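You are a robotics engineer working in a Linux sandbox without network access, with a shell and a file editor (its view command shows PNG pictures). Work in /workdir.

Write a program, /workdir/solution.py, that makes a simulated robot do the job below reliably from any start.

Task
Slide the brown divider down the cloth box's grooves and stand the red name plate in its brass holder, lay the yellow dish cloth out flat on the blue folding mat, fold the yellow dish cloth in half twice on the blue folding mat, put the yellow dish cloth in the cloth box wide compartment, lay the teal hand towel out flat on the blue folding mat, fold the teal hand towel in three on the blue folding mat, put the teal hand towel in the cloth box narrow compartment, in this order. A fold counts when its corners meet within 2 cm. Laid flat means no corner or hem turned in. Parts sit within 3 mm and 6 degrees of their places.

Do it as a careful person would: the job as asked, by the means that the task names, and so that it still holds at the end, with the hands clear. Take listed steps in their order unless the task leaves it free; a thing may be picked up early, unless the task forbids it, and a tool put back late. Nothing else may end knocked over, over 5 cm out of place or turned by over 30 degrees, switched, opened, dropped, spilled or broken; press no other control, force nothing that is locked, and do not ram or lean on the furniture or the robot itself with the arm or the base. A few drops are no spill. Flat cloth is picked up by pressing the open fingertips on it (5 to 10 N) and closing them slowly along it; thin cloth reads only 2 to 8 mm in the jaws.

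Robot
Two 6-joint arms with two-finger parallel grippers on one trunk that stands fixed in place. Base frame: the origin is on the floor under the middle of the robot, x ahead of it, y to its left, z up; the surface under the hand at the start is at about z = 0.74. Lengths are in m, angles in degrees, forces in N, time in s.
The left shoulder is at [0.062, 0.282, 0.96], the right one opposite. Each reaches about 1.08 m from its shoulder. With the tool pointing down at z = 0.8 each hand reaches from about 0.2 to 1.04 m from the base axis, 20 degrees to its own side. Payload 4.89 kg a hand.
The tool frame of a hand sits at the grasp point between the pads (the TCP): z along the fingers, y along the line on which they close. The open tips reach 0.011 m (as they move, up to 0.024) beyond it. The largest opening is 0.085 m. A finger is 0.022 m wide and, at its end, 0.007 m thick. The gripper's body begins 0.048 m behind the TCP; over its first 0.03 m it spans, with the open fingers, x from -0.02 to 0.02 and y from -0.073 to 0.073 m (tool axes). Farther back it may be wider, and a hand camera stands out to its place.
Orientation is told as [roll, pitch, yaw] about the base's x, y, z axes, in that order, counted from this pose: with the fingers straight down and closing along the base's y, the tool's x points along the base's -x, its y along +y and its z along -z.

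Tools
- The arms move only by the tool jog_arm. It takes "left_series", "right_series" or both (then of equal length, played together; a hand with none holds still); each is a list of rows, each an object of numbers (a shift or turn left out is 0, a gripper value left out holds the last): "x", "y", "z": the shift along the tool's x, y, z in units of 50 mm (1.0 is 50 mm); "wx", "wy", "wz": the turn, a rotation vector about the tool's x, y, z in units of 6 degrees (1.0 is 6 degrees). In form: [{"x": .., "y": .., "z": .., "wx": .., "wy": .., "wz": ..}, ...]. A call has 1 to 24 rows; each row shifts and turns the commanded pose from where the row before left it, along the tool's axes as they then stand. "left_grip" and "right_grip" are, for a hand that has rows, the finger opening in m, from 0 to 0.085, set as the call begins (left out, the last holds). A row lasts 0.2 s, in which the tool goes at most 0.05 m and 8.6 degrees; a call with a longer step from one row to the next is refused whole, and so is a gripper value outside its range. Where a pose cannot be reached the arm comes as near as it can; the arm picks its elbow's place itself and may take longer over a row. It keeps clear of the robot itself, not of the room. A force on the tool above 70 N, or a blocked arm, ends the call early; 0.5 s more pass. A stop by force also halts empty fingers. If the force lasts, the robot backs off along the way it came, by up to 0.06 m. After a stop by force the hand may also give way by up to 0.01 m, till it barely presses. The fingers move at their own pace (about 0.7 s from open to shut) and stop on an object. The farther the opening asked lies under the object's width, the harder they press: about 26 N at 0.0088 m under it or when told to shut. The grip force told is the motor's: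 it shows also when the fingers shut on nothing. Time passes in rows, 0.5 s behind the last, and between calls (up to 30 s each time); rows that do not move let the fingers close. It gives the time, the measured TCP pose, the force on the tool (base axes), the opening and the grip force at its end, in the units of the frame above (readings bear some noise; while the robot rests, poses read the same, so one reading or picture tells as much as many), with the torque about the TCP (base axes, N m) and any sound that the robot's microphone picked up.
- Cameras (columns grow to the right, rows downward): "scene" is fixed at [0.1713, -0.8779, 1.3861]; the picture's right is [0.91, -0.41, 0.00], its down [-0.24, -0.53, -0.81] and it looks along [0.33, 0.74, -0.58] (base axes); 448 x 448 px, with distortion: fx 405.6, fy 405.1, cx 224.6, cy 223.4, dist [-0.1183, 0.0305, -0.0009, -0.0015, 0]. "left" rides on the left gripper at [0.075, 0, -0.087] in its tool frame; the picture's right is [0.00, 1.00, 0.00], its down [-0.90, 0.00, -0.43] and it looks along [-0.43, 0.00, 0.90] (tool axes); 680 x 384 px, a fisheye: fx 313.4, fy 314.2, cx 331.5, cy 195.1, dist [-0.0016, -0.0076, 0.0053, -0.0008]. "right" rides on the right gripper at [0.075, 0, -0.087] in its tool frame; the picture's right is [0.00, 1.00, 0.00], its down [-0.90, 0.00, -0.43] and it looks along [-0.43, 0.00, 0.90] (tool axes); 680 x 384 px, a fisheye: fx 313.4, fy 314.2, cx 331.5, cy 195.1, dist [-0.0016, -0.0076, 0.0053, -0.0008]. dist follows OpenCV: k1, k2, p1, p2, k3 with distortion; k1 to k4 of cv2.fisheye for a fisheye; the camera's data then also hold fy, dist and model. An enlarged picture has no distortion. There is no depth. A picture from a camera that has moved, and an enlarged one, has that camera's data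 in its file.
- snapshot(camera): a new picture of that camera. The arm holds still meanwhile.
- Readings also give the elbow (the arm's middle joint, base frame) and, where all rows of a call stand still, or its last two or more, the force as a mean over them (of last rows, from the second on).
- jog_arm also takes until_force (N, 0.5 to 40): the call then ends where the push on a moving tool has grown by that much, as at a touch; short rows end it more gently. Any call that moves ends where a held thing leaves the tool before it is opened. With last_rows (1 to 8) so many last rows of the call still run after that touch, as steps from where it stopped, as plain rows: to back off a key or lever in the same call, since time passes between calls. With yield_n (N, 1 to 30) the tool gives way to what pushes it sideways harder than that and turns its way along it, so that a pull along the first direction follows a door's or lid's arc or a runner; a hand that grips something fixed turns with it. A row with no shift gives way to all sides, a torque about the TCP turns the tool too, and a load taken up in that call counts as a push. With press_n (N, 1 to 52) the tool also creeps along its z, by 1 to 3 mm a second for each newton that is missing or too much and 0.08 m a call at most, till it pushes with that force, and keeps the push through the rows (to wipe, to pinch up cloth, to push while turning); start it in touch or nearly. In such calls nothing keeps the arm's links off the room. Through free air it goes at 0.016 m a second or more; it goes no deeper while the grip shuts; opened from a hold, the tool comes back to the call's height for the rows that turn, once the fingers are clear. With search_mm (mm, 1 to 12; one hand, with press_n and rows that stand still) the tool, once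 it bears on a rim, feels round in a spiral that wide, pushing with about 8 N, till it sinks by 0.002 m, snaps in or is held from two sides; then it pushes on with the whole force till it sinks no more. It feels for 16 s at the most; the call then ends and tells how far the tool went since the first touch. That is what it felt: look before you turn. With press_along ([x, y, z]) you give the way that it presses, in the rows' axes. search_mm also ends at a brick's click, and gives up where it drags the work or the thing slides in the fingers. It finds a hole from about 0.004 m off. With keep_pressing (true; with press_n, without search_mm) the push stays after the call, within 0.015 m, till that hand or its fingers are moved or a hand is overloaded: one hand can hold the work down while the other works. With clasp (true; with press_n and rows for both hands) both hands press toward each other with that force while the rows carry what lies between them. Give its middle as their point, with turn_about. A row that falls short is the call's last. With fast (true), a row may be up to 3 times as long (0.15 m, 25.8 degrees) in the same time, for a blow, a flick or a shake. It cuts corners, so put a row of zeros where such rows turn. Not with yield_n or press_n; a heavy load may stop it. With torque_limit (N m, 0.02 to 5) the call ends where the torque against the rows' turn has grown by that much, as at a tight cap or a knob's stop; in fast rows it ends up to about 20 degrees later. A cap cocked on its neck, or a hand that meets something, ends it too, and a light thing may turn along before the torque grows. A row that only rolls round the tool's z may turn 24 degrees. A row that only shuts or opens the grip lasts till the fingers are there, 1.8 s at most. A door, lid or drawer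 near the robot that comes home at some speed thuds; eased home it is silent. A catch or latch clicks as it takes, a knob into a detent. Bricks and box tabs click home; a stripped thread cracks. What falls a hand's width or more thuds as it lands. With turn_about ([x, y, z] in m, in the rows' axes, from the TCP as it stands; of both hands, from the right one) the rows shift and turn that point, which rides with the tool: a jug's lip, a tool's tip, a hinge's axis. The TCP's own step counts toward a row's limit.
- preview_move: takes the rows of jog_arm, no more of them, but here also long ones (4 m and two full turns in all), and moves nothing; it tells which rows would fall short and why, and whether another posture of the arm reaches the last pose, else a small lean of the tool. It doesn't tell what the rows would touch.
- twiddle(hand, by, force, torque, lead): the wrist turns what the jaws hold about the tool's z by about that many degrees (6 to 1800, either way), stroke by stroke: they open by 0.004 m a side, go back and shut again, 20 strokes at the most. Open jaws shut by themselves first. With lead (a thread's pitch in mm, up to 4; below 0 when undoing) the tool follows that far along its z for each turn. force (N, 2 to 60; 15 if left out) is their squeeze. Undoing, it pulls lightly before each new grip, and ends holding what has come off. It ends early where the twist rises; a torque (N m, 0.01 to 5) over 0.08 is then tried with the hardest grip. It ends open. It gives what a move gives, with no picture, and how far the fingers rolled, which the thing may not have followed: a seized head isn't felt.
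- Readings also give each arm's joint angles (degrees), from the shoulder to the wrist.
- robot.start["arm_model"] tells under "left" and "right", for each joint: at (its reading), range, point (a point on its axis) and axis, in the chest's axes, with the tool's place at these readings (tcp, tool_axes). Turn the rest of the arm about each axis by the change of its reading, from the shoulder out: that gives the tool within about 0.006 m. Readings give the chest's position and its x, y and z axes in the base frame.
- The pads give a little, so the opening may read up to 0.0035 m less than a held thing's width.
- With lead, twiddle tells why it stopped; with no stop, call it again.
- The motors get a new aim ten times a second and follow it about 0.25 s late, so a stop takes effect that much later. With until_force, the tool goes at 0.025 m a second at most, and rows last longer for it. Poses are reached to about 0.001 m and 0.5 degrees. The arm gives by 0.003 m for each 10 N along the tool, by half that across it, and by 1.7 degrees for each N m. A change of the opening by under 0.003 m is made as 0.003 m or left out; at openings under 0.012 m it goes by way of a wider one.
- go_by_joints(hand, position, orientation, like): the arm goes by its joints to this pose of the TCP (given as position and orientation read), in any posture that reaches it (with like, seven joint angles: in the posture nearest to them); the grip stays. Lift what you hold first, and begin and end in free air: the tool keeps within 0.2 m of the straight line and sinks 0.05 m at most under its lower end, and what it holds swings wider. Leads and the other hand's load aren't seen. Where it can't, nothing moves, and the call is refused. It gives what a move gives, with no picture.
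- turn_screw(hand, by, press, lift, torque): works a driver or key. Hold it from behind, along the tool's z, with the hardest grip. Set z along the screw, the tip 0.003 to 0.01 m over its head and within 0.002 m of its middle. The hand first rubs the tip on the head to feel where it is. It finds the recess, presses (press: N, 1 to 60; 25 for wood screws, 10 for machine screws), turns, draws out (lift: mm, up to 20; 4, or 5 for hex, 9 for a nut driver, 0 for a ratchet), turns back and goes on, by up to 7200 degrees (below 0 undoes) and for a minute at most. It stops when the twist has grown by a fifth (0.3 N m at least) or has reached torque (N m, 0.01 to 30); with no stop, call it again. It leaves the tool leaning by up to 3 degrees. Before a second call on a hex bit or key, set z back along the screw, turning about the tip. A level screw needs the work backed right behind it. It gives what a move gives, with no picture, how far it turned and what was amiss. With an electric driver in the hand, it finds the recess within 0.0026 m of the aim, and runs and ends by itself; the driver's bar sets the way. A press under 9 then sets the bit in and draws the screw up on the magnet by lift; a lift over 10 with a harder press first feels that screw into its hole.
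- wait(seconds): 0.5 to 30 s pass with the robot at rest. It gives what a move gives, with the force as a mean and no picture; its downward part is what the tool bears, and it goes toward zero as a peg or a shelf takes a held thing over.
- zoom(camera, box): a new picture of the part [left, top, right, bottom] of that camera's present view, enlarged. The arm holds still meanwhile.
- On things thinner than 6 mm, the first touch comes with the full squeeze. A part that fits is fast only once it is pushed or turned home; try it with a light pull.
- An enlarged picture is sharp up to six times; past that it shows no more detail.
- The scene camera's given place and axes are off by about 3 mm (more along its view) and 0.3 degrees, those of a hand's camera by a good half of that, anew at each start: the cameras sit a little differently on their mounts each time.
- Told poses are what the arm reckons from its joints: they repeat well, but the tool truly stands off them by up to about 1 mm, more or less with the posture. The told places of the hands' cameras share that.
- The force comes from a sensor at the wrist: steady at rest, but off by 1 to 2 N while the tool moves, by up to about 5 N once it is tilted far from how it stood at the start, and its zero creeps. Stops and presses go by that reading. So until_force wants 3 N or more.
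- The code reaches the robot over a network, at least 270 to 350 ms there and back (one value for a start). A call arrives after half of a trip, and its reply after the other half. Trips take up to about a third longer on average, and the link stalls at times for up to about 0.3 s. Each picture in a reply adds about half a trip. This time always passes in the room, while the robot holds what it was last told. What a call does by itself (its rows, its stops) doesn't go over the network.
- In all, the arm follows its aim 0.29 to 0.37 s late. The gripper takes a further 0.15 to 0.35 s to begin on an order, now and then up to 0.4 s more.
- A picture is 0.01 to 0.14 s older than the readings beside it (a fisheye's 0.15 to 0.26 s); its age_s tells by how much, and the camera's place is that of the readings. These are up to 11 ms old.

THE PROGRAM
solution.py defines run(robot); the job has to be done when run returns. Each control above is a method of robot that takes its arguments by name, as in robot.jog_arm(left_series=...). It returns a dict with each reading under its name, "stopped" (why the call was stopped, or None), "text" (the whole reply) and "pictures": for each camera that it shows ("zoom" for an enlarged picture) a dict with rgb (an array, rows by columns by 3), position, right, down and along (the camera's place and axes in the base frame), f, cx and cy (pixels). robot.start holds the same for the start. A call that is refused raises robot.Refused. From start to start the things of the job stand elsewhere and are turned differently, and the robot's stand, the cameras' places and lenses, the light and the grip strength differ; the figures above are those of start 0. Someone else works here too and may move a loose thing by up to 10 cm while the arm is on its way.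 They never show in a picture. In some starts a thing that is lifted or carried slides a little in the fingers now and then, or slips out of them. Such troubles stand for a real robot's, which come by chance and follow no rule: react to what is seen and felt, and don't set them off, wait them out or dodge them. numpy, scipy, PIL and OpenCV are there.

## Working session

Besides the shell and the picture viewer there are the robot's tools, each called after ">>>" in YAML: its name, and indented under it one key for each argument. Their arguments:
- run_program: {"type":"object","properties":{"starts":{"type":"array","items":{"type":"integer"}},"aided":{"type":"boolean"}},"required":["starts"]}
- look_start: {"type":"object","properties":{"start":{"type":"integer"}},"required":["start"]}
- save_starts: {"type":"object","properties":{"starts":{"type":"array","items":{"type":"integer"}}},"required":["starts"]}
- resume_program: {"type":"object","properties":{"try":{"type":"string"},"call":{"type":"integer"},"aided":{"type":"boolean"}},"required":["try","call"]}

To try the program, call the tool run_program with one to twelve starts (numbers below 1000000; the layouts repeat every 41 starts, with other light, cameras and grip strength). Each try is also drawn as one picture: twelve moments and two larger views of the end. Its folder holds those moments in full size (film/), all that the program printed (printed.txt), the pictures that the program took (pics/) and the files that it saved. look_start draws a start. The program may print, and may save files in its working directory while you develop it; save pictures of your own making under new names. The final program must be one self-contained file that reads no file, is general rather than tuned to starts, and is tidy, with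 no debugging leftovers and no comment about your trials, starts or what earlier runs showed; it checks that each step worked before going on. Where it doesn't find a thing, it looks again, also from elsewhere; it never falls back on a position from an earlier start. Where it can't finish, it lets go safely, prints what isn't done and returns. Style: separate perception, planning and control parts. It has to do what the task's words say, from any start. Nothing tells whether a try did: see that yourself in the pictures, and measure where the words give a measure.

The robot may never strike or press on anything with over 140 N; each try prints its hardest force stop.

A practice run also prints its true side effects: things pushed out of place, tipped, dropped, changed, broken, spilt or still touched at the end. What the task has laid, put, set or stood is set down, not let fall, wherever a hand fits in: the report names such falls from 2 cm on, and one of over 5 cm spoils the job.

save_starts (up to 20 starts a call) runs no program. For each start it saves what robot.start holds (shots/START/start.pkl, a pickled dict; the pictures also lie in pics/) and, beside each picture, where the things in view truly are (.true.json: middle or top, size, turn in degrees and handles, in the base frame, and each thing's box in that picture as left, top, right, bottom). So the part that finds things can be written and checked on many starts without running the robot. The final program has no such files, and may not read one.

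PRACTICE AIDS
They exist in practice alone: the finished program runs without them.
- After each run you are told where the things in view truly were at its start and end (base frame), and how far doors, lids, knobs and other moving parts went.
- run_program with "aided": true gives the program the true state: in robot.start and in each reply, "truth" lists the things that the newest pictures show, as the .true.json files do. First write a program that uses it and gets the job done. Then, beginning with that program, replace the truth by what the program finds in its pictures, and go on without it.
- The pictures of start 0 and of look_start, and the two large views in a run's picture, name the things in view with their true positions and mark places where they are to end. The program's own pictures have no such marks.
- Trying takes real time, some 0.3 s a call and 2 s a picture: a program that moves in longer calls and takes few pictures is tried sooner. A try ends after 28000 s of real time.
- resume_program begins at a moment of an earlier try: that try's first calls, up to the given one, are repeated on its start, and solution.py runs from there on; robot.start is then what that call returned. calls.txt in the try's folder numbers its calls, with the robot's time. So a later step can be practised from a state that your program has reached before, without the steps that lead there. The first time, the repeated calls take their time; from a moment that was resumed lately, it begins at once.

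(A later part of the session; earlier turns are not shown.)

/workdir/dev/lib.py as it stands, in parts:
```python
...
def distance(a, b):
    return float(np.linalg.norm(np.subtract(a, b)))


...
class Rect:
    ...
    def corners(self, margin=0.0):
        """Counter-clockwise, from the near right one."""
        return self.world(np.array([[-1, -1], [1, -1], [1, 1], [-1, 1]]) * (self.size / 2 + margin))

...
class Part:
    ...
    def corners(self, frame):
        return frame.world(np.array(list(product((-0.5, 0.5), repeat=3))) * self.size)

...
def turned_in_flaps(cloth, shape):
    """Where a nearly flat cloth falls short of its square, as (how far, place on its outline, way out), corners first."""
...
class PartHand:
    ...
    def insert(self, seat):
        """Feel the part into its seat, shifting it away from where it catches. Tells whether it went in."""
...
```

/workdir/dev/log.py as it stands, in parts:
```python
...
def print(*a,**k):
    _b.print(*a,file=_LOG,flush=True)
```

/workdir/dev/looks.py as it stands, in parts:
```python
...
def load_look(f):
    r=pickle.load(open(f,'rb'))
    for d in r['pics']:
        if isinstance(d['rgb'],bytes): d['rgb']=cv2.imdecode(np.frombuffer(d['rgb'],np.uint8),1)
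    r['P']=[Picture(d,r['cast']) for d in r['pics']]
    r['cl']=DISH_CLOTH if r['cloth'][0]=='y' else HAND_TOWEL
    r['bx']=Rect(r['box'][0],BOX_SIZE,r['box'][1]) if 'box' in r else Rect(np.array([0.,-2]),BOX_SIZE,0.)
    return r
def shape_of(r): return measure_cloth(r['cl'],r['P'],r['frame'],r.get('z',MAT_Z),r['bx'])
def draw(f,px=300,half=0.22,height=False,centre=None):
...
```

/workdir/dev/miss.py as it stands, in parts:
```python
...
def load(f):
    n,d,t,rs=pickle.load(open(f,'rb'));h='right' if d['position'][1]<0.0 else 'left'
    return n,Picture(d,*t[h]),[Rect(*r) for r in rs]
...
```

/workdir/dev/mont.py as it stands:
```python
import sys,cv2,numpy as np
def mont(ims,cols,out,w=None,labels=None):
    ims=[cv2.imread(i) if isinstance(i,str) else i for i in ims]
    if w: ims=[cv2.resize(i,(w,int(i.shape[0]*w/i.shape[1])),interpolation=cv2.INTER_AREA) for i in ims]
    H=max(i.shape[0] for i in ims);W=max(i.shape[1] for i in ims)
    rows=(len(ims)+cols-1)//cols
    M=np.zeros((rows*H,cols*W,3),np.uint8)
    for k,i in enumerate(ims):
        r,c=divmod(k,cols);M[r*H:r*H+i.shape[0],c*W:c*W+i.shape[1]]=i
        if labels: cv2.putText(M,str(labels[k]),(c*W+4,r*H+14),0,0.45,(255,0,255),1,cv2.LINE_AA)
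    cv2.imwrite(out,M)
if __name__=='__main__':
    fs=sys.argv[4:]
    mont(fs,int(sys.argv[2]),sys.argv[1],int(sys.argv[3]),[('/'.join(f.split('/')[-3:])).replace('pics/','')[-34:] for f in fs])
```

```bash
cd /workdir && cat src/16_cloth.py src/40_bench.py src/50_run.py
```

```text
# =============================================================================
# Perception: cloth
# =============================================================================

@dataclass(frozen=True)
class Cloth:
    name: str
    side: float
    bite: float               # the least length that doubles up between the fingers
    sure_colour: object
    edge_colour: object
    colour_on_wood: object


DISH_CLOTH = Cloth("yellow dish cloth", 0.284, 0.0355, is_yellow, is_yellowish, is_deep_yellow)
HAND_TOWEL = Cloth("teal hand towel", 0.245, 0.0375, is_teal, is_tealish, is_tealish)


def cloth_mask(cloth, raster, image, box):
    """Where the cloth is in a top view; or None."""
    colours = chroma(image)
    possible = cloth.colour_on_wood(*colours) | (box.overhang(raster.xy) > 0.02)
    sure = cv2.morphologyEx(np.uint8(possible & cloth.sure_colour(*colours)), cv2.MORPH_CLOSE, raster.disc(0.003))
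    core = raster.blob(sure, 0.008, 0.002)
    if core is None:
        return None
    near = cv2.dilate(np.uint8(core), raster.disc(0.014)) > 0
    return raster.blob(core | (near & possible & cloth.edge_colour(*colours)), 0.0015, 0.002)


def weave(image, mask):
    """The cloth's fine pattern at even contrast, zero off the cloth."""
    inside = np.float32(cv2.erode(np.uint8(mask), np.ones((5, 5), np.uint8)))

    def smooth(values, sigma):
        return cv2.GaussianBlur(values * inside, (0, 0), sigma) / (cv2.GaussianBlur(inside, (0, 0), sigma) + 1e-4)

    shade = np.log(image.sum(axis=2) + 10.0)
    detail = smooth(shade, 0.9) - smooth(shade, 3.0)
    return inside * detail / np.sqrt(smooth(detail ** 2, 3.0) + 1e-7)


def height_map(raster, pictures, images, masks, z):
    """The cloth's height over the plane z at each cell of the first view, by a plane sweep."""
    weaves = [weave(image, mask) for image, mask in zip(images, masks)]
    heights = np.arange(-0.006, 0.062, 0.001)
    eye = pictures[0].position
    agreement = []
    for height in heights:
        total, squares = weaves[0].copy(), weaves[0] ** 2
        for picture, pattern in zip(pictures[1:], weaves[1:]):
            other = picture.position
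            shrink, grow = 1 - height / (eye[2] - z), 1 / (1 - height / (other[2] - z))
            corner = other[:2] + (eye[:2] + (raster.origin - eye[:2]) * shrink - other[:2]) * grow
            row, column = (corner - raster.origin) / raster.step
            warp = np.array([[shrink * grow, 0, column], [0, shrink * grow, row]])
            moved = cv2.warpAffine(pattern, warp, raster.shape[::-1], flags=cv2.INTER_CUBIC | cv2.WARP_INVERSE_MAP)
            total += moved
            squares += moved ** 2
        agreement.append(cv2.GaussianBlur(total ** 2 - squares, (0, 0), 0.003 / raster.step))
    best = cv2.medianBlur(np.uint8(np.argmax(agreement, axis=0)), 7)
    return np.where(masks[0], heights[best], 0.0)


@dataclass
class Vertex:
    """A point where the cloth's outline turns outward."""
    index: int                # along the outline
    point: np.ndarray
    legs: tuple               # the outline's directions from it, ahead and back
    angle: float
    blunt: float              # how far the tip is rounded off
    height: float             # of the cloth just behind it

    @property
    def inward(self):
        return unit(self.legs[0] + self.legs[1])

    @property
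    def cornerness(self):
        """How much this looks like one of the cloth's own corners, lying free."""
        square = ramp(abs(self.angle - 90.0), 22.0, 8.0) * ramp(self.blunt, 0.004, 0.002)
        return square * (0.35 + 0.65 * ramp(self.height, 0.016, 0.007))


class ClothShape:
    """A cloth as it lies: outline, heights and the vertices of the outline."""

    def __init__(self, raster, mask, heights, eye, z):
        self.raster, self.mask, self.heights, self.z = raster, mask, heights, z
        self.seen = raster.outline(mask)
        ahead = np.roll(self.seen, -4, axis=0) - np.roll(self.seen, 4, axis=0)
        self.inward = left_of(ahead.T).T / np.linalg.norm(ahead, axis=1, keepdims=True).clip(1e-9)
        rim = raster.read(heights, self.seen + 0.005 * self.inward)
        self.rim = ndimage.median_filter(rim, 11, mode="wrap")
        parallax = 1 - ndimage.gaussian_filter1d(self.rim.clip(0), 4, mode="wrap") / (eye[2] - z)
        self.outline = eye[:2] + (self.seen - eye[:2]) * parallax[:, None]
        self.area = cv2.contourArea(np.float32(self.outline))
        self.centre = raster.xy[mask].mean(axis=0)
        self.bounds, self.sheet = Rect.around(self.outline), Sheet(self.outline)
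        self.turn = self._turning(10)
        peaks = (self.turn == ndimage.maximum_filter1d(self.turn, 25, mode="wrap")) & (self.turn > 28.0)
        self.vertices = [self._vertex(index) for index in np.flatnonzero(peaks)]

    def _turning(self, span):
        """Degrees by which the outline turns at each point, outward vertices positive."""
        before = self.seen - np.roll(self.seen, span, axis=0)
        after = np.roll(self.seen, -span, axis=0) - self.seen
        return np.degrees(np.arctan2(np.sum(left_of(before.T).T * after, axis=1), np.sum(before * after, axis=1)))

    def _vertex(self, index):
        legs = []
        for way in (1, -1):
            points = self.seen.take(index + way * np.arange(4, 24), axis=0, mode="wrap")
            legs.append((points.mean(axis=0), unit(points[10:].mean(axis=0) - points[:10].mean(axis=0))))
        (_, ahead), (_, back) = legs
        apex = crossing(*legs)
        behind = self.mask & (np.linalg.norm(self.raster.xy - self.seen[index], axis=-1) < 0.03)
        return Vertex(index, self.outline[index], (ahead, back), abs(wrap(bearing(back) - bearing(ahead))),
                      float(np.linalg.norm(self.seen - apex, axis=1).min()),
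                      float(np.percentile(self.heights[behind], 70)))

    def height_near(self, xy):
        return float(np.percentile(self.raster.read(self.heights, xy + 0.008 * direction(np.arange(0.0, 360.0, 30.0)).T), 75))

    def rise(self, corner):
        """How far the cloth stands up at a corner."""
        reach = np.linalg.norm(self.raster.xy[self.mask] - corner, axis=1)
        heights = self.heights[self.mask]
        return float(np.percentile(heights[reach < reach.min() + 0.02], 85) - np.median(heights))

    def edge_end(self, vertex, way):
        """Steps from a vertex to where the outline next kinks, in or out."""
        turn = self.turn.take(vertex.index + way * np.arange(len(self.seen) // 2), mode="wrap")
        kinks = np.flatnonzero((turn[15:] > 28.0) | (turn[15:] < -22.0)) + 15
        if not len(kinks):
            return len(turn)
        return int(kinks[0] + np.argmax(np.sign(turn[kinks[0]]) * turn[kinks[0]:kinks[0] + 14]))


class Sheet:
    """The four straight sides that best fit an outline. Side k runs from corner k to corner k + 1."""

    def __init__(self, outline):
        self.outline = outline
        bounds = Rect.around(outline)
        self.corners = bounds.corners()
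        for _ in range(2):
            lines = [self._line(side, 0.4 * bounds.size.min()) for side in range(4)]
            self.corners = np.array([crossing(lines[k - 1], lines[k]) for k in range(4)])
        self.centre = self.corners.mean(axis=0)
        self.lengths = np.linalg.norm(np.roll(self.corners, -1, axis=0) - self.corners, axis=1)

    def ends(self, side):
        return self.corners[side % 4], self.corners[(side + 1) % 4]

    def inward(self, side):
        start, end = self.ends(side)
        return left_of(unit(end - start))

    def depth(self, side):
        """How far it is from a side to the opposite one."""
        return (self.lengths[side % 4 - 1] + self.lengths[(side + 1) % 4]) / 2

    def side_facing(self, way):
        return min(range(4), key=lambda side: self.inward(side) @ way)

    def edge(self, side, offset=0.0):
        """Where the outline runs at a side, that far along from the side's middle."""
        middle, inward = np.mean(self.ends(side), axis=0), self.inward(side)
        aside = np.abs((self.outline - middle) @ left_of(inward) + offset)
        beside = self.outline[aside < aside.min() + 0.006]
        return middle - offset * left_of(inward) + np.min((beside - middle) @ inward) * inward

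    def hem(self, side, offset):
        """Where that point of the outline would lie if the hem were pressed flat."""
        edge, inward = self.edge(side, offset), self.inward(side)
        return edge - max(0.0, (edge - self.corners[side % 4]) @ inward - 0.0015) * inward

    def _line(self, side, band):
        start, end = self.ends(side)
        share = (self.outline - start) @ (end - start) / max(distance(start, end) ** 2, 1e-9)
        points = self.outline[(np.abs(share - 0.5) < 0.42) & ((self.outline - start) @ self.inward(side) < band)]
        if len(points) < 5:
            return start, end - start
        line = cv2.fitLine(np.float32(1000 * points), cv2.DIST_HUBER, 0, 0.01, 0.001).ravel()
        return line[2:] / 1000.0, line[:2]

    def full_square(self, side):
        """The corners of the square of that size which holds the outline and runs along most of it."""
        def misfit(square):
            outside = square.overhang(self.outline[::4])
            return np.mean(np.log1p((outside / 0.0015) ** 2) + outside.clip(0) / 0.001)

        squares = [Rect(self.corners[k] + side / 2 * np.sign((self.centre - self.corners[k]) @ axes.T) @ axes,
                        np.array([side, side]), bearing(axes[0]))
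                   for k in range(4) for axes in (np.array([self.inward(j), left_of(self.inward(j))]) for j in (k - 1, k))]
        best = min(squares, key=misfit)
        x, y, yaw = minimize(lambda p: misfit(Rect(best.centre + p[:2] / 200, best.size, best.yaw + p[2])), np.zeros(3),
                             method="Powell").x
        return Rect(best.centre + np.array([x, y]) / 200, best.size, best.yaw + yaw).corners()

    @property
    def corner_dents(self):
        return outside(self.outline, self.corners)

    @property
    def side_dents(self):
        return np.array([outside(self.outline, np.linspace(*self.ends(side), 31)[3:-3]).max() for side in range(4)])


def corner_gap(cloth, shape, parts):
    """How far the corners of a cloth folded into so many parts along and across may be from meeting, by its outline."""
    sheet = shape.sheet
    parts = np.roll(np.tile(parts, 2), int(np.argmax([sheet.depth(1), sheet.depth(0)])))
    gaps = np.abs(sheet.lengths - cloth.side / parts) * np.where(parts > 1, 2.0, 1.4)
    return max(gaps.max(), 4.0 * sheet.side_dents.max(), 2.0 * sheet.corner_dents.max())


def measure_cloth(cloth, pictures, region, z, box):
    """The ClothShape in a region seen from several places; or None if the views do not agree on it."""
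    coarse = Raster(region, 0.002)
    found = cloth_mask(cloth, coarse, coarse.view(pictures[0], z), box)
    if found is None:
        return None
    raster = Raster(coarse.xy[found], 0.0007, margin=0.025)
    images = [raster.view(picture, z) for picture in pictures]
    masks = [cloth_mask(cloth, raster, image, box) for image in images]
    if any(mask is None or np.mean(mask[masks[0]]) < 0.8 for mask in masks):
        return None
    return ClothShape(raster, masks[0], height_map(raster, pictures, images, masks, z), pictures[0].position, z)


def spot_cloth(cloth, picture, mat, box):
    """The rough outline of a cloth anywhere on the table; or None."""
    raster = Raster(table_top(mat).corners(0.01), 0.002)
    mask = cloth_mask(cloth, raster, raster.view(picture, MAT_Z + 0.005), box)
    return None if mask is None else raster.outline(mask, 0.005)

# =============================================================================
# The job
# =============================================================================


class Bench:
    """What is known of the work place, and looking for things on it."""

    def __init__(self, rig):
        self.rig = rig
        self.mat = self.box = self.overview = None
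        self.fitted = []

    def search(self, name, likely, spot, height=0.52, back=0.02):
        """Look from one place after another till `spot` finds the thing in a hand's picture."""
        for hand, pose in lookouts(likely, self.rig.obstacles, height, back):
            self.rig.travel({hand: pose})
            self.overview = self.rig.snapshot(hand)
            found = spot(self.overview)
            if found is not None:
                return found
        raise StepFailed(f"the {name} is not to be seen")

    def survey(self):
        """Find the mat and tune both hand cameras by its colour and its edges."""
        rig = self.rig
        self.mat = self.search("blue folding mat", (0.5, 0.0), spot_mat, height=0.56)
        rig.parking = {hand: parking_pose(hand, self.mat) for hand in HANDS}
        rig.obstacles = room_obstacles(self.mat)
        pictures = {hand: [] for hand in HANDS}
        for poses in calibration_poses(self.mat):
            rig.travel(poses)
            for hand in HANDS:
                pictures[hand].append(rig.snapshot(hand))
        for hand in HANDS:
            rig.cast[hand] = colour_cast(pictures[hand][1], self.mat)
            balanced = [Picture(picture.data, rig.cast[hand]) for picture in pictures[hand]]
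            rig.mount[hand], self.mat = mounting_error(balanced, self.mat)

    def find_box(self):
        rig = self.rig

        def measure(picture):
            rough = spot_box(picture, self.mat)
            if rough is None:
                return None
            rig.travel({FITTING_HAND: overhead_viewpoint(FITTING_HAND, at_height(rough.centre, TABLE_Z), 0.5, rig.obstacles)})
            return measure_box(rig.close_up(FITTING_HAND, at_height(rough.corners(0.03), BOX_RIM_Z)), rough)

        beside_mat = self.mat.world([0.0, -(MAT_SIZE[1] + BOX_SIZE[1]) / 2])
        self.box = self.search("cloth box", beside_mat if self.box is None else self.box.centre, measure)
        rig.obstacles = room_obstacles(self.mat) + box_obstacles(self.box, self.fitted)
        return self.box

    def close_ups(self, hand, points, spread):
        """Enlarged pictures, from three sides, of what lies within the points."""
        pictures = []
        for view in stereo_viewpoints(hand, points[:, :2], points[:, 2].mean(), self.rig.obstacles, spread):
            self.rig.travel({hand: view})
            pictures.append(self.rig.close_up(hand, points))
        return pictures

    def find_part(self, part, likely):
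        """Where a part stands or lies."""
        def measure(picture):
            rough = spot_part(part, picture, self.mat)
            if rough is None:
                return None
            region = Rect.around(rough).corners(0.035)
            hand = FITTING_HAND if self.mat.local(rough)[:, 1].mean() < 0.12 else OTHER[FITTING_HAND]
            points = np.vstack([at_height(region, TABLE_Z), at_height(region, TABLE_Z + 0.06)])
            return measure_part(part, self.close_ups(hand, points, 0.45), part.seat(self.box))

        return set_upright(self.search(part.name, likely, measure, height=0.42, back=0.2))

    def find_cloth(self, cloth, likely):
        """How a cloth lies; measured anew if it reaches beyond the place where it was spotted."""
        def measure(picture):
            outline = spot_cloth(cloth, picture, self.mat, self.box)
            for _ in range(0 if outline is None else 3):
                region = Rect((outline.min(axis=0) + outline.max(axis=0)) / 2, np.ptp(outline, axis=0) + 0.04, 0.0)
                z = BOX_FLOOR_Z if self.box.overhang(region.centre) < 0.0 else MAT_Z
                pictures = self.close_ups(nearer_hand(region.centre), at_height(region.corners(), z + 0.005), 0.2)
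                shape = measure_cloth(cloth, pictures, region.corners(0.03), z, self.box)
                if shape is None or region.overhang(shape.seen).max() < -0.005:
                    return shape
                outline = shape.seen
            return None

        return self.search(cloth.name, likely, measure)

def withdraw(bench):
    """Set down whatever is still held, and take the hands clear."""
    if bench.mat is not None:
        ClothHands(bench.rig).put_down(bench.mat)
    bench.rig.travel({}, grip=WIDE_OPEN)


def run(robot):
    bench = Bench(Rig(robot))
    steps = [("sliding the brown divider down its grooves", lambda: PartJob(bench, DIVIDER).fit()),
             ("standing the red name plate in its holder", lambda: PartJob(bench, NAME_PLATE).fit()),
             ("folding and stowing the yellow dish cloth", lambda: DishClothJob(bench, waiting=HAND_TOWEL).finish()),
             ("folding and stowing the teal hand towel", lambda: HandTowelJob(bench).finish())]
    try:
        bench.survey()
        while steps:
            steps[0][1]()
            print("Done:", steps.pop(0)[0])
    except (StepFailed, robot.Refused) as trouble:
        print(f"Stopped: {trouble}. Not done: " + "; ".join(name for name, _ in steps))
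    try:
        withdraw(bench)
    except robot.Refused as trouble:
        print(f"The hands could not be taken clear: {trouble}")
```

```bash
cd /workdir && cat src/00_head.py src/30_control.py
```

```text
"""Fit the cloth box with its divider and name plate, then flatten, fold and stow two cloths.

Parts: geometry, perception (pictures -> things), planning (things -> poses),
control (poses -> robot calls) and the job, which looks, acts and checks.
Lengths are in metres, angles in degrees, all in the base frame.
"""
from dataclasses import dataclass, field, replace
from itertools import combinations, product, takewhile

import cv2
import numpy as np
from scipy import ndimage
from scipy.optimize import least_squares, minimize
from scipy.spatial.transform import Rotation

HANDS = ("left", "right")
SIDE = {"left": 1.0, "right": -1.0}
OTHER = {"left": "right", "right": "left"}

TABLE_Z = 0.740
MAT_Z = TABLE_Z + 0.002
BOX_FLOOR_Z = TABLE_Z + 0.006
TIP_REACH = 0.024                     # shut fingertips beyond the TCP
FINGER_HALF_WIDTH = 0.011
FINGERTIP = 0.007                     # thickness of a finger's end
WIDE_OPEN = 0.085
CAMERA_MOUNT = np.array([0.075, 0.0, -0.087])
CAMERA_TILT = 25.5
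CAMERA_CLEAR_ROWS = 232               # picture rows that the fingers never cover


class StepFailed(Exception):
    """A step of the job could not be finished."""


# =============================================================================
# Geometry
# =============================================================================

TOOL_DOWN = np.diag([-1.0, 1.0, -1.0])


def unit(v):
    v = np.asarray(v, float)
    return v / max(np.linalg.norm(v), 1e-9)


def distance(a, b):
    return float(np.linalg.norm(np.subtract(a, b)))


def direction(degrees):
    return np.array([np.cos(np.radians(degrees)), np.sin(np.radians(degrees))])


def bearing(v):
    return float(np.degrees(np.arctan2(v[1], v[0])))


def left_of(v):
    return np.array([-v[1], v[0]])


def turned(v, degrees):
    return np.linalg.norm(v) * direction(bearing(v) + degrees)


def wrap(angle, around=0.0, period=360.0):
    return (angle - around + period / 2) % period + around - period / 2


def at_height(xy, z):
    xy = np.asarray(xy, float)[..., :2]
    return np.concatenate([xy, np.full(xy.shape[:-1] + (1,), z)], axis=-1)


def ramp(value, zero, one):
    """0 at `zero`, 1 at `one`, linear in between."""
    return float(np.clip((value - zero) / (one - zero), 0.0, 1.0))


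def crossing(first, second):
    """Where two lines, each a point and a direction, meet."""
    normals = np.array([left_of(first[1]), left_of(second[1])])
    return np.linalg.lstsq(normals, [normals[0] @ first[0], normals[1] @ second[0]], rcond=None)[0]


def outside(outline, points):
    """How far each point lies outside an outline (negative: inside)."""
    return np.array([-cv2.pointPolygonTest(np.float32(outline), tuple(map(float, point)), True) for point in points])


def rotation(vector):
    return cv2.Rodrigues(np.radians(np.asarray(vector, float)))[0]


def leaning(lean):
    """The rotation that tips the vertical toward the level vector `lean` (degrees)."""
    return rotation([-lean[1], lean[0], 0.0])


@dataclass
class Pose:
    """A hand's pose: where its shut fingertips are, where its camera faces, how its wrist leans."""
    tip: np.ndarray
    yaw: float
    lean: np.ndarray = field(default_factory=lambda: np.zeros(2))
    opening: float = 0.0

    @classmethod
    def from_tool(cls, tcp, axes):
        up = -axes[:, 2]
        lean = unit(up[:2]) * np.degrees(np.arccos(np.clip(up[2], -1, 1)))
        upright = leaning(lean).T @ axes @ TOOL_DOWN
        return cls(tcp + TIP_REACH * axes[:, 2], bearing(upright[:, 0]), lean)

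    @property
    def axes(self):
        return leaning(self.lean) @ rotation([0.0, 0.0, self.yaw]) @ TOOL_DOWN

    @property
    def tcp(self):
        return self.tip - TIP_REACH * self.axes[:, 2]

    def shifted(self, xy=(0.0, 0.0), z=0.0):
        return replace(self, tip=self.tip + [xy[0], xy[1], z])

    def at(self, z):
        return replace(self, tip=at_height(self.tip, z))

    def toward(self, other, share):
        return Pose(self.tip + share * (other.tip - self.tip),
                    self.yaw + share * (other.yaw - self.yaw),
                    self.lean + share * (other.lean - self.lean), other.opening)


@dataclass
class Rect:
    """A level rectangle; size[0] runs along `yaw`."""
    centre: np.ndarray
    size: np.ndarray
    yaw: float

    @classmethod
    def around(cls, points):
        """The smallest rectangle round the points, its first axis nearest to the base's x."""
        centre, size, angle = cv2.minAreaRect(np.float32(points))
        yaw = wrap(angle, period=90.0)
        swapped = round((angle - yaw) / 90.0) % 2
        return cls(np.array(centre), np.array(size[::-1] if swapped else size), yaw)

    @property
    def axes(self):
        return np.array([direction(self.yaw), direction(self.yaw + 90.0)])

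    def world(self, local):
        return self.centre + np.asarray(local, float) @ self.axes

    def local(self, world):
        return (np.asarray(world, float)[..., :2] - self.centre) @ self.axes.T

    def corners(self, margin=0.0):
        """Counter-clockwise, from the near right one."""
        return self.world(np.array([[-1, -1], [1, -1], [1, 1], [-1, 1]]) * (self.size / 2 + margin))

    def overhang(self, points):
        """How far each point lies outside (negative: inside)."""
        return np.max(np.abs(self.local(points)) - self.size / 2, axis=-1)


@dataclass
class Frame:
    """Where a rigid thing is: its middle, and its axes as columns."""
    centre: np.ndarray
    axes: np.ndarray

    def world(self, local):
        return self.centre + np.asarray(local, float) @ self.axes.T

    def local(self, world):
        return (np.asarray(world, float) - self.centre) @ self.axes

    def moved(self, shift=(0.0, 0.0, 0.0), turn=(0.0, 0.0, 0.0)):
        """Shifted along its own axes and turned about them."""
        return Frame(self.world(shift), self.axes @ rotation(turn))

    def raised(self, z):
        return Frame(self.centre + [0.0, 0.0, z], self.axes)



# =============================================================================
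# Control
# =============================================================================

ROW_SECONDS, ROW_SHIFT, ROW_TURN, ROWS_PER_CALL = 0.2, 0.05, 6.0, 24


class Rig:
    """The robot's calls, in terms of poses and pictures."""

    def __init__(self, robot):
        self.robot = robot
        self.readings = dict(robot.start)
        self.cast = {hand: np.zeros(2) for hand in HANDS}
        self.mount = {hand: np.zeros(6) for hand in HANDS}
        self.lens = {}
        self.parking = {hand: self.pose(hand) for hand in HANDS}
        self.obstacles = []

    def _call(self, control, **arguments):
        reply = getattr(self.robot, control)(**arguments)
        self.readings.update(reply)
        return reply

    def pose(self, hand):
        turn = Rotation.from_euler("xyz", self.readings[hand + "_orientation"], degrees=True)
        pose = Pose.from_tool(np.array(self.readings[hand + "_position"], float), turn.as_matrix() @ TOOL_DOWN)
        return replace(pose, yaw=wrap(pose.yaw, around=arm_plane(hand, pose)[0]), opening=self.opening(hand))

    def opening(self, hand):
        return self.readings[hand + "_opening"]

    def force(self, hand):
        return np.array(self.readings[hand + "_ft_force"], float)

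    def steady_torque(self, hand):
        self.hold([hand], rows=2)
        return np.array(self.readings[hand + "_ft_torque"], float)

    def snapshot(self, hand):
        self.lens[hand] = self._call("snapshot", camera=hand)["pictures"][hand]
        return Picture(self.lens[hand], self.cast[hand], self.mount[hand])

    def close_up(self, hand, points):
        """An enlarged picture of the part of the view that holds the points."""
        if hand not in self.lens:
            self.snapshot(hand)
        pose = self.pose(hand)
        cos, sin = direction(CAMERA_TILT)
        right, down, along = np.array([[0, 1, 0], [-cos, 0, -sin], [-sin, 0, cos]]) @ pose.axes.T
        camera = Picture({**self.lens[hand], "position": pose.tcp + pose.axes @ CAMERA_MOUNT,
                          "right": right, "down": down, "along": along})
        pixels = camera.project(points)
        size = np.array(camera.rgb.shape[1::-1])
        low = np.clip(np.floor(pixels.min(axis=0)), 0, size - 40)
        high = np.clip(np.ceil(pixels.max(axis=0)), low + 40, size)
        reply = self._call("zoom", camera=hand, box=[int(v) for v in (*low, *high)])
        return Picture(reply["pictures"]["zoom"], self.cast[hand], self.mount[hand])

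    @staticmethod
    def _rows(poses):
        rows = []
        for before, after in zip(poses, poses[1:]):
            shift = before.axes.T @ (after.tcp - before.tcp) / ROW_SHIFT
            turn = Rotation.from_matrix(before.axes.T @ after.axes).as_rotvec(degrees=True) / ROW_TURN
            rows.append(dict(zip(("x", "y", "z", "wx", "wy", "wz"), map(float, (*shift, *turn)))))
        return rows

    @staticmethod
    def _steps(start, waypoints, speed):
        """The waypoints cut into steps of one row each, all hands in time with each other."""
        steps = []
        for goal in waypoints:
            count = 0
            for hand in goal:
                turn = np.hypot(goal[hand].yaw - start[hand].yaw, distance(goal[hand].lean, start[hand].lean))
                way = max(distance(goal[hand].tip, start[hand].tip), distance(goal[hand].tcp, start[hand].tcp))
                count = max(count, int(np.ceil(way / (speed * ROW_SECONDS) - 0.02)), int(np.ceil(turn / 7.5 - 0.02)))
            steps += [{hand: start[hand].toward(goal[hand], k / count) for hand in goal} for k in range(1, count + 1)]
            start = goal
        return steps or [start]

    def move(self, *waypoints, speed=0.23, grip=None, start=None, **options):
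        """Go through waypoints, each {hand: Pose}. Tells why the robot stopped early, if it did.

        `start` is where the hands were last sent, for when something pushes them off it.
        """
        hands = list(waypoints[0])
        setbacks = 0
        while waypoints:
            start = start or {hand: self.pose(hand) for hand in hands}
            steps = self._steps(start, waypoints, speed)
            now = steps[:ROWS_PER_CALL]
            series = {hand: self._rows([start[hand]] + [step[hand] for step in now]) for hand in hands}
            stopped = self._jog(series, grip, options)
            if stopped:
                return stopped
            done = len(now)
            if not options and self.miss(now[-1]) > 0.012:
                setbacks += 1
                if setbacks > 2:
                    return "the arm fell short"
                done = min(range(done), key=lambda k: self.miss(now[k]))
            waypoints, start = steps[done:], None
        return None

    def miss(self, goals):
        return max((distance(self.pose(hand).tip, goal.tip) for hand, goal in goals.items()), default=0.0)

    def hold(self, hands, rows=1, grip=None, **options):
        """Stand still for some rows, to work the fingers or to press."""
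        return self._jog({hand: [{"z": 0.0}] * rows for hand in hands}, grip, options) if hands else None

    def _jog(self, series, grip, options):
        arguments = {hand + "_series": rows for hand, rows in series.items()}
        if grip is not None:
            grips = grip if isinstance(grip, dict) else dict.fromkeys(series, grip)
            arguments.update({hand + "_grip": float(opening) for hand, opening in grips.items()})
        return self._call("jog_arm", **arguments, **options)["stopped"]

    def shift(self, hands, xy=(0.0, 0.0), z=0.0, **options):
        return self.move({hand: self.pose(hand).shifted(xy, z) for hand in hands}, **options)

    def travel(self, goals, clear=TABLE_Z + 0.11, **options):
        """Go to the goals, parking a hand that has none. Tells whether the hands arrived."""
        starts = {hand: self.pose(hand) for hand in HANDS}
        if hand_gap(goals) < 0.5 * HAND_CLEARANCE:
            return False
        waypoints = route(starts, {**self.parking, **goals}, clear, self.obstacles)
        if "grip" in options and any(pose.tip[2] < TABLE_Z + 0.05 for pose in starts.values()):
            self.move(waypoints.pop(0))
        self.move(*waypoints, **options)
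        return self.miss(goals) < 0.006

    def touch_down(self, hand, goal, force):
        """Go slowly toward the goal till the hand bears on something. Tells how far short of the goal it stays."""
        way = unit(goal.tip - self.pose(hand).tip)
        self.move({hand: goal}, speed=0.02, until_force=force)
        return (goal.tip - self.pose(hand).tip) @ way
```

```bash
cd /workdir && cat dev/one.py dev/full.py dev/keys.py dev/b.sh dev/rec.py dev/hook.py dev/common.py | head -260; cp -r src dev/src_v8
```

```text
# one cloth per start; stops at a clock limit
class Timeout(Exception): pass
_lk=ClothJob.look
def _lk2(self,*a):
    _lk(self,*a)
    if self.shape.area<0.7*self.cloth.side**2 and self.shape.sheet.side_dents.max()<0.012: side(self.rig,at_height(self.shape.centre,0.75),0.15)
ClothJob.look=_lk2
_ll=ClothJob.lift_and_lay
def _ll2(self,*a,**k):
    if self.rig.readings['clock']>LIMIT: raise Timeout()
    return _ll(self,*a,**k)
ClothJob.lift_and_lay=_ll2
_uf=ClothJob.unfold
def _uf2(self):
    if self.rig.readings['clock']>LIMIT-100: raise Timeout()
    _uf(self)
ClothJob.unfold=_uf2
MODE=['']
@guarded
def run(robot):
    rig=Rig(robot);bench=Bench(rig);bench.survey()
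    d=robot.start['pictures']['scene'];k=d['position'][0]*1e4+1e3*d['f']
    mode=MODE[0]=KEYS[min(KEYS,key=lambda q:abs(q-k))];print('Done: fold mode',mode)
    if mode[0]=='D': PartJob(bench,DIVIDER).fit()
    bench.find_box()
    J=DishClothJob(bench,HAND_TOWEL) if mode[0]=='Y' else HandTowelJob(bench,DISH_CLOTH)
    WATCH[0]=J.cloth.name
    try: J.finish();_b.print('DONE')
    except (StepFailed,Timeout) as e: _b.print('FAILED',e)

# whole job; gives up on a cloth at a clock limit
LIMITS={'y':720,'t':1150}
class Timeout(StepFailed): pass
_lk=ClothJob.look
def _lk2(self,*a):
    _lk(self,*a)
    if self.shape.area<0.7*self.cloth.side**2 and self.shape.sheet.side_dents.max()<0.012: side(self.rig,at_height(self.shape.centre,0.75),0.15)
    if self.rig.readings['clock']>LIMITS[self.cloth.name[0]]-150 and self.tolerance<0.05: self.tolerance=0.05;print('NOTE LOOSE')
ClothJob.look=_lk2
_ll=ClothJob.lift_and_lay
def _ll2(self,*a,**k):
    if self.rig.readings['clock']>LIMITS['t']: raise Timeout('time')
    return _ll(self,*a,**k)
ClothJob.lift_and_lay=_ll2
ClothJob.finish=_fin2
run=guarded(run)
import sys,pickle
st=[a.split(':') for a in sys.argv[2:]]
open('/workdir/dev/_keys.py','w').write('KEYS=%r\nLIMIT=%s\n'%({round(pickle.load(open(f'/workdir/shots/{s}/start.pkl','rb'))['pictures']['scene']['position'][0]*1e4+1e3*pickle.load(open(f'/workdir/shots/{s}/start.pkl','rb'))['pictures']['scene']['f']):m for s,m in st},sys.argv[1]))
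print([int(s) for s,m in st])
#!/bin/bash
cd /workdir; dev/build.sh dev/hook.py dev/rec.py dev/common.py "$@"
# records every cloth look (with truth when aided) and the pinches that follow it
REC={'n':0,'last':None}
def _dump():
    r=REC['last'];pickle.dump(r,open('look_%02d.pkl'%r['n'],'wb'))
_mc=measure_cloth
def measure_cloth(cloth,pictures,region,z,box):
    sh=_mc(cloth,pictures,region,z,box)
    rig=REC['rig']
    pics=[{**p.data,'position':p.position,'right':p.axes[0],'down':p.axes[1],'along':p.axes[2],'rgb':cv2.imencode('.jpg',np.asarray(p.data['rgb']),[1,98,cv2.IMWRITE_JPEG_SAMPLING_FACTOR,cv2.IMWRITE_JPEG_SAMPLING_FACTOR_444])[1].tobytes()} for p in pictures]
    cast=-np.log(pictures[0].rgb[0,0]/(np.asarray(pictures[0].data['rgb'])[0,0]+2.0))[[0,2]]
    REC['last']=dict(n=REC['n'],pics=pics,cast=cast,frame=region,cloth=cloth.name,truth=truth(rig,cloth.name),call=NCALL[0],z=z,pinches=[],note='',box=(box.centre,box.yaw))
    REC['n']+=1;_dump()
    if sh is not None:
        s=sh.sheet
        print('RISE',[round(1000*sh.rise(c)) for c in s.corners],'gap',[round(1000*corner_gap(cloth,sh,p)) for p in ((1,2),(2,2),(1,3))]);print('LOOK',REC['n']-1,cloth.name[0],'call',NCALL[0],'area %.3f'%(sh.area/cloth.side**2),'len',(s.lengths*1000).round(),'cd',(s.corner_dents*1000).round(),'sd',(s.side_dents*1000).round(),tc(rig,cloth.name))
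    return sh
def note(t):
    REC['last']['note']+=t+' ';print('NOTE',t);_dump()
_h=ClothHands.pinch
def _h2(self,path,*a,**k):
    for p in path[3].values(): REC['last']['pinches'].append((p.tip[:2],direction(p.yaw)))
    _dump();r=_h(self,path,*a,**k)
    if not r: note('!PINCH')
    return r
ClothHands.pinch=_h2
_hh=ClothJob.handle
def _hh2(self,*a,**k):
    r=_hh(self,*a,**k)
    if r is None and 'NOPATH' not in REC['last']['note']: note('!NOPATH')
    return r
ClothJob.handle=_hh2
_cc=ClothHands.carry
def _cc2(self,*a,**k):
    r=_cc(self,*a,**k)
    if not r: note('!LOST')
    return r
ClothHands.carry=_cc2
_p=ClothHands.shut
def _p2(self,hands):
    _p(self,hands);note('/'.join('%s%.1f'%(h[0],1000*self.rig.opening(h)) for h in sorted(hands)))
ClothHands.shut=_p2
def _noted(f,t):
    def g(*a,**k):
        note(t);return f(*a,**k)
    return g
flipping=_noted(flipping,'FLIP');pleating=_noted(pleating,'F3');smoothing_track=_noted(smoothing_track,'s')
ClothHands.stroke=_noted(ClothHands.stroke,'FIX');clearing_tracks=_noted(clearing_tracks,'CLEAR')
ClothJob.stow=_noted(ClothJob.stow,'STOW');ClothJob.unfold=_noted(ClothJob.unfold,'UNFOLD')
_ri=Rig.__init__
def _ri2(self,robot):
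    _ri(self,robot);REC['rig']=self
Rig.__init__=_ri2

import pickle, time, traceback
def truth(rig,name):
    for t in rig.readings.get('truth',[]) or []:
        if t['name'].startswith(name): return t
def tc(rig,name):
    t=truth(rig,name)
    return t and (t['own_corners'],t['lies_open'],t['top_z'])
def guarded(f):
    def run(robot):
        try: f(robot)
        except Exception:
            print(traceback.format_exc());_b.print(traceback.format_exc()[-90:])
    return run
NCALL=[0]
_oc=Rig._call
def _lc(self,control,**a):
    t=time.time();r=_oc(self,control,**a);NCALL[0]+=1
    if control=='jog_arm':
        hs=[h for h in HANDS if h+'_series' in a]
        print('  #%d jog %d rows real %.1f clock %.1f'%(NCALL[0],len(a[hs[0]+'_series']),time.time()-t,r['clock']),{k:v for k,v in a.items() if 'series' not in k},*[(h[0],self.pose(h).tip.round(4).tolist(),round(float(self.pose(h).yaw),1),self.pose(h).lean.round(1).tolist(),r[h+'_ft_force'],r[h+'_opening'],r[h+'_grasp_force'],round(float(r[h+'_ft_torque'][0]),3)) for h in hs],('TOUCH '+r['stopped'][11:32] if 'as much as' in (r['stopped'] or '') else (r['stopped'] or '')[:200]),[l[:260] for l in r['text'].split('\n') if not l.startswith(('left_','right_','chest','clock','left joints','right joints')) and not (r['stopped'] and r['stopped'][:25] in l)] or '')
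    return r
Rig._call=_lc

def side(rig,point,half=0.07):
    if 'scene' not in rig.lens: rig.lens['scene']=rig._call('snapshot',camera='scene')['pictures']['scene']
    d=rig.lens['scene']
    A=np.array([d['right'],d['down'],d['along']]);s=A@(np.array(point)-d['position'])
    u=s[:2]/s[2];r2=u@u;u=u*(1+d['dist'][0]*r2+d['dist'][1]*r2*r2)
    c=np.array([d['cx'],d['cy']])+d['f']*u;w=max(20,d['f']*half/s[2])
    box=[int(np.clip(v,0,448)) for v in (*(c-w),*(c+w))]
    try: keep(rig._call('zoom',camera='scene',box=box)['pictures']['zoom'])
    except Exception as e: print('side',e)
def keep(d):
    im=np.asarray(d['rgb']).astype(np.float32);im=np.clip(im*(215/np.percentile(im,99)),0,255).astype(np.uint8)
    cv2.imwrite('shot%03d.jpg'%NCALL[0],im[:,:,::-1])
def lab(robot,mx,my,cloth,fitted=()):
    rig=Rig(robot);b=Bench(rig)
    b.mat=Rect(np.array([mx,my]),MAT_SIZE,0.0)
    b.box=Rect(b.mat.world([0.0075,-0.35]),BOX_SIZE,0.0)
    rig.obstacles=room_obstacles(b.mat)+box_obstacles(b.box,[DIVIDER,NAME_PLATE]);b.fitted=[DIVIDER,NAME_PLATE]
    rig.parking={h:parking_pose(h,b.mat) for h in HANDS}
    for h in HANDS: rig.cast[h]=colour_cast(rig.snapshot(h),b.mat)
    J=(DishClothJob if cloth is DISH_CLOTH else HandTowelJob)(b);J.tolerance=0.02
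    return J
def tipshot(rig,h,r=0.045):
    t=rig.pose(h).tip
    keep(rig.close_up(h,t+r*np.array([[1,1,0],[1,-1,0],[-1,1,0],[-1,-1,0],[0,0,1]])).data)
def spread(J,tag=''):
    c=np.array(truth(J.rig,J.cloth.name)['own_corners'])*1000
    s=Sheet(J.shape.outline)
    _b.print(tag,np.int32((c-c.mean(0)).round()).tolist(),'max %.0f'%max(distance(a,b) for a in c for b in c),'len',np.int32((s.lengths*1000).round()).tolist())
WATCH=[None]
_c3=Rig._call
def _c4(self,control,**a):
    r=_c3(self,control,**a)
    t=WATCH[0] and control=='jog_arm' and truth(self,WATCH[0])
    if t: print('   C',' '.join('%d,%d,%d'%(round(c[0]*1000),round(c[1]*1000),round(c[2]*1000-742)) for c in t['own_corners']))
    return r
Rig._call=_c4
_fin=ClothJob.finish
def _fin2(self):
    WATCH[0]=self.cloth.name
    try: _fin(self)
    except StepFailed as e:
        _b.print('FAILED',e)
        if self.bench.box.overhang(self.shape.centre)>0: raise
```

```bash
cd /workdir && ls runs | tail -14 && python3 dev/sumlog.py runs/075*23* | head -60; cat dev/looks.py; cat dev/fl.py
```

```text
074_start7
074_start9
075_start17
075_start19
075_start23
075_start30
075_start31
075_start33
075_start35
075_start36
075_start37
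075_start38
075_start39
075_start40
== runs/075_start23
   (+3) 3 t c235 0.257 [110 157 129 108] sd 19.0  top 47 CLEAR r2.9
   4 y c255 0.278 [159 144 148 172] sd 31.0  top 53 l10.2/r4.8 l2.9/r1.6
   (+1) 6 t c290 0.292 [150 84 89 209] sd 10.0  top 45 CLEAR r1.6
   7 y c311 0.416 [279 270 303 66] sd 59.0  top 39 LOOSE l3.5/r3.8 l2.9/r1.6
   (+1) 9 t c348 0.222 [131 111 184 123] sd 28.0  top 72 CLEAR r6.1
   10 y c368 0.439 [192 272 82 210] sd 13.0  top 34 l3.5/r8.0 l3.2/r2.9
   (+2) 13 t c434 0.334 [238 188 73 122] sd 8.0  top 43 CLEAR r3.2
   14 y c453 0.648 [228 298 144 275] sd 12.0  top 21 l3.2/r2.6 l1.9/r0.0
   (+1) 16 t c490 0.254 [147 113 86 149] sd 11.0  top 30 CLEAR r2.9
   17 y c509 0.391 [166 334 51 259] sd 26.0  top 33 l2.9/r0.0 r7.7 !LOST
   (+1) 19 t c542 0.303 [41 206 141 198] sd 16.0  top 43 CLEAR r3.2
   20 y c561 0.408 [202 609 351 307] sd 311.0  top 31 r3.8 r3.5
   (+1) 22 t c594 0.150 [124 19 104 85] sd 11.0  top 48 CLEAR r4.8
   23 y c614 0.306 [153 176 220 90] sd 6.0  top 41 
   Stopped: time. Not done: folding and stowing the yellow dish cloth; folding and stowing the teal hand towel
import sys,glob,pickle;sys.path.insert(0,'/workdir/dev')
from lib import *
from mont import mont
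def load_look(f):
    r=pickle.load(open(f,'rb'))
    for d in r['pics']:
        if isinstance(d['rgb'],bytes): d['rgb']=cv2.imdecode(np.frombuffer(d['rgb'],np.uint8),1)
    r['P']=[Picture(d,r['cast']) for d in r['pics']]
    r['cl']=DISH_CLOTH if r['cloth'][0]=='y' else HAND_TOWEL
    r['bx']=Rect(r['box'][0],BOX_SIZE,r['box'][1]) if 'box' in r else Rect(np.array([0.,-2]),BOX_SIZE,0.)
    return r
def shape_of(r): return measure_cloth(r['cl'],r['P'],r['frame'],r.get('z',MAT_Z),r['bx'])
def draw(f,px=300,half=0.22,height=False,centre=None):
    r=load_look(f);z=r.get('z',MAT_Z)
    sh=shape_of(r)
    c=(r['frame'].min(0)+r['frame'].max(0))/2 if centre is None else centre
    if half is None: half=np.ptp(r['frame'],axis=0).max()/2
    ra=Raster([c-half,c+half-1e-6],2*half/px/2)
    im=ra.view(r['P'][0],z)
    im=np.clip(im*(200/np.percentile(im,99)),0,255).astype(np.uint8)[:,:,::-1]
    if height and sh is not None:
        H=sh.raster.read(sh.heights,ra.xy);M=sh.raster.read(sh.mask,ra.xy)>.5
        im=np.where(M[...,None],cv2.applyColorMap(np.clip((H+0.004)/height*255,0,255).astype(np.uint8),cv2.COLORMAP_TURBO),im)
    im=cv2.resize(im,(px,px),interpolation=cv2.INTER_AREA)
    q=lambda p:tuple(int(v) for v in ((np.array(p[:2])-ra.origin)/ra.step/2)[::-1])
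    if r['truth']:
        for p in r['truth']['own_corners']: cv2.circle(im,q(p),2,(0,0,255),-1)
    if sh is not None:
      for v in sh.vertices:
        cv2.circle(im,q(v.point),5,(255,255,255),1)
        if v.cornerness>0.05: cv2.putText(im,'%d'%min(9,v.cornerness*10),q(v.point-0.02*v.inward),0,0.4,(255,255,255),1)
    for p,d in r['pinches']: cv2.line(im,q(p-0.011*d),q(p+0.011*d),(255,0,255),2)
    lab=f.split('start')[1].replace('/look','').replace('.pkl','')+(' %.2f'%r['truth']['lies_open'] if r['truth'] else '')+' c%d'%r['call']+' '+r.get('note','')
    cv2.putText(im,lab,(3,12),0,0.42,(0,255,0),1,cv2.LINE_AA)
    return im
if __name__=='__main__':
    cols=int(sys.argv[1]);px=int(sys.argv[2]);ims=[]
    for g in sys.argv[3:]:
        ims+= [draw(f,px) for f in sorted(glob.glob(g if g.endswith('pkl') else g+'/look*.pkl'))]
        if not g.endswith('pkl'):
            while len(ims)%cols: ims.append(np.zeros((px,px,3),np.uint8))
    mont(ims,cols,'/tmp/m.png')
# compact list of all looks
import sys,re,ast
for p in sys.argv[1:]:
    print('==',p);out=[];rise=''
    for l in open(p+'/log.txt'):
        if l.startswith('RISE'): rise=re.search(r'\[(.*?)\]',l)[1].replace(' ','')
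        elif l.startswith('LOOK'):
            m=re.match(r'LOOK (\d+) (\w) call (\d+) area ([\d.]+) len \[(.*?)\] cd \[(.*?)\] sd \[(.*?)\] (.*)',l)
            try: t=ast.literal_eval(m[8])
            except Exception: t=None
            out.append('%s%s %.2f'%(m[1],m[2],float(m[4]))+(' r[%s] cd%d'%(rise,max(float(x) for x in m[6].split())) if float(m[4])>.88 else ''))
        elif l.startswith('NOTE') and out: out[-1]+=' '+l[5:].strip()
    print(' | '.join(out))
```

```bash
cd /workdir && python3 dev/looks.py 6 260 runs/075_start23
```

```text
(no output)
```

View /tmp/m.png

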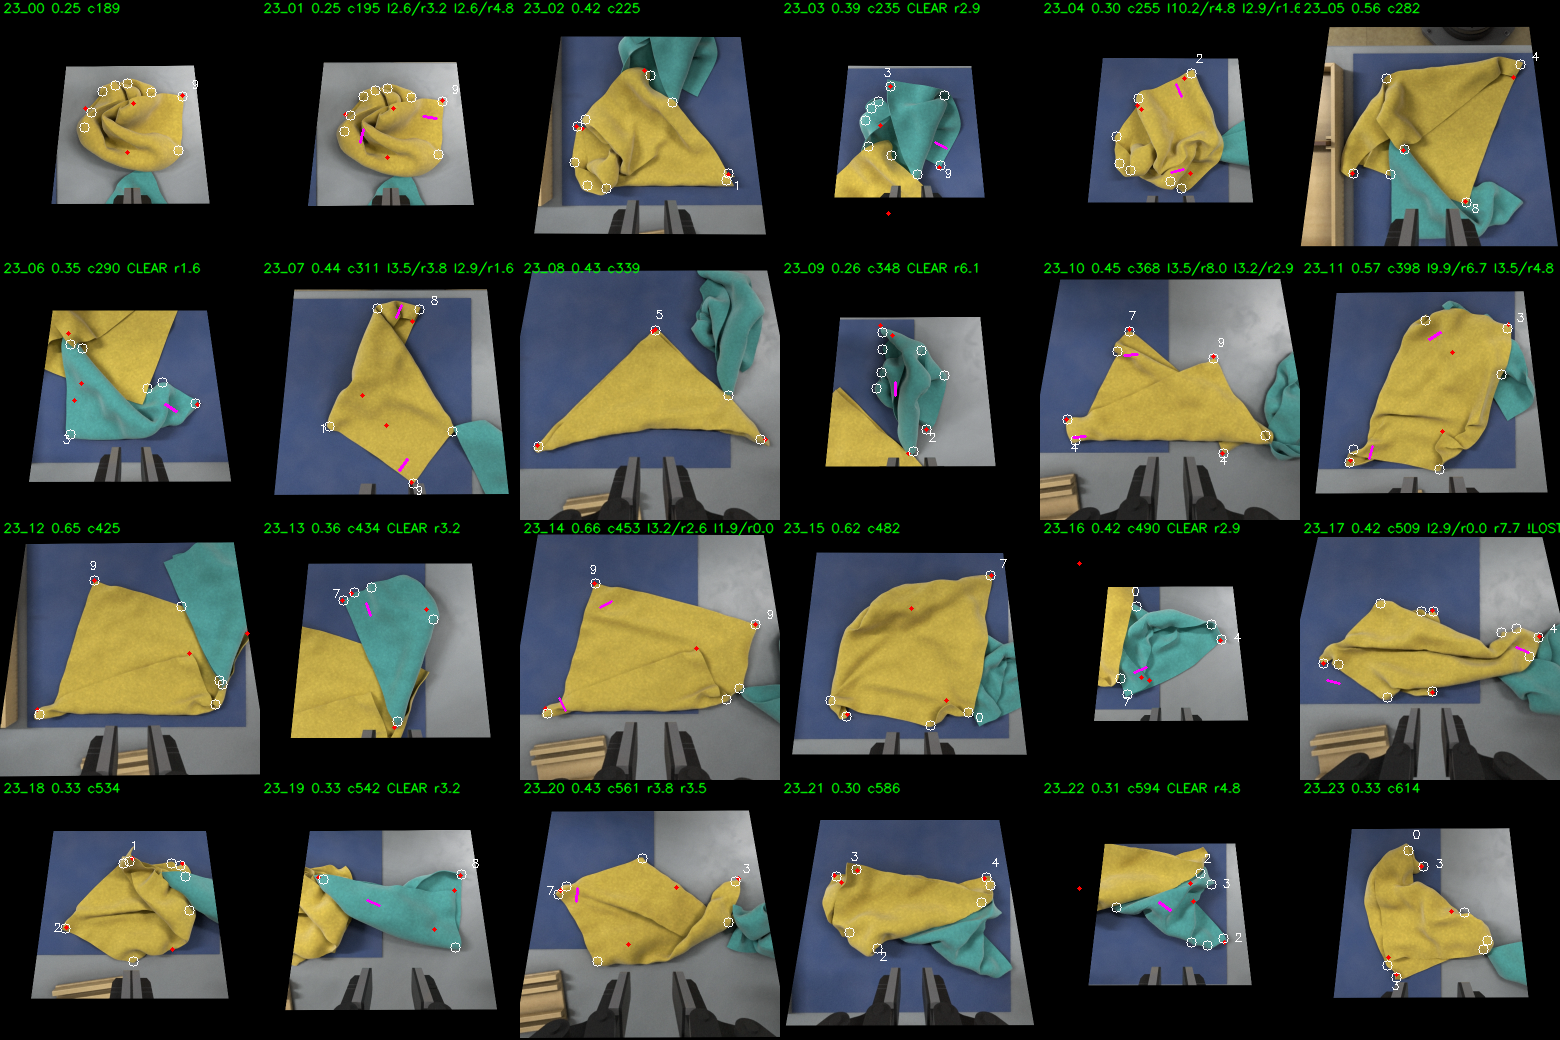

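```bash
cd /workdir && cat > dev/nf.py <<'EOF'
# height maps of near-flat looks
import sys,glob,pickle;sys.path.insert(0,'/workdir/dev')
from looks import *
ims=[]
for d in sys.argv[3:]:
    for f in sorted(glob.glob(d+'/look*.pkl')):
        r=pickle.load(open(f,'rb'))
        if r['truth'] and r['truth']['lies_open']>0.9:
            im=draw(f,int(sys.argv[2]),0.19,0.02);sh=shape_of(load_look(f));cl=load_look(f)['cl']
            if sh is None: continue
            s=sh.sheet;fl=turned_in_flaps(cl,sh)
            cv2.putText(im,'a%.3f fl%d dg%d'%(sh.area/cl.side**2,1000*max([q[0] for q in fl]+[0]),1000*(distance(s.corners[0],s.corners[2])-distance(s.corners[1],s.corners[3]))),(3,26),0,0.42,(255,255,255),1,cv2.LINE_AA)
            cv2.putText(im,' '.join('%d'%round(1000*(l-cl.side)) for l in s.lengths),(3,im.shape[0]-5),0,0.42,(255,255,255),1,cv2.LINE_AA)
            ims.append(im)
print(len(ims));mont(ims,int(sys.argv[1]),'/tmp/m.png')
EOF
time python3 dev/nf.py 8 235 runs/075_start{17,19,30,31,33,35}
```

```text
84
real	1m34.364s
user	1m48.180s
sys	0m11.705s
```

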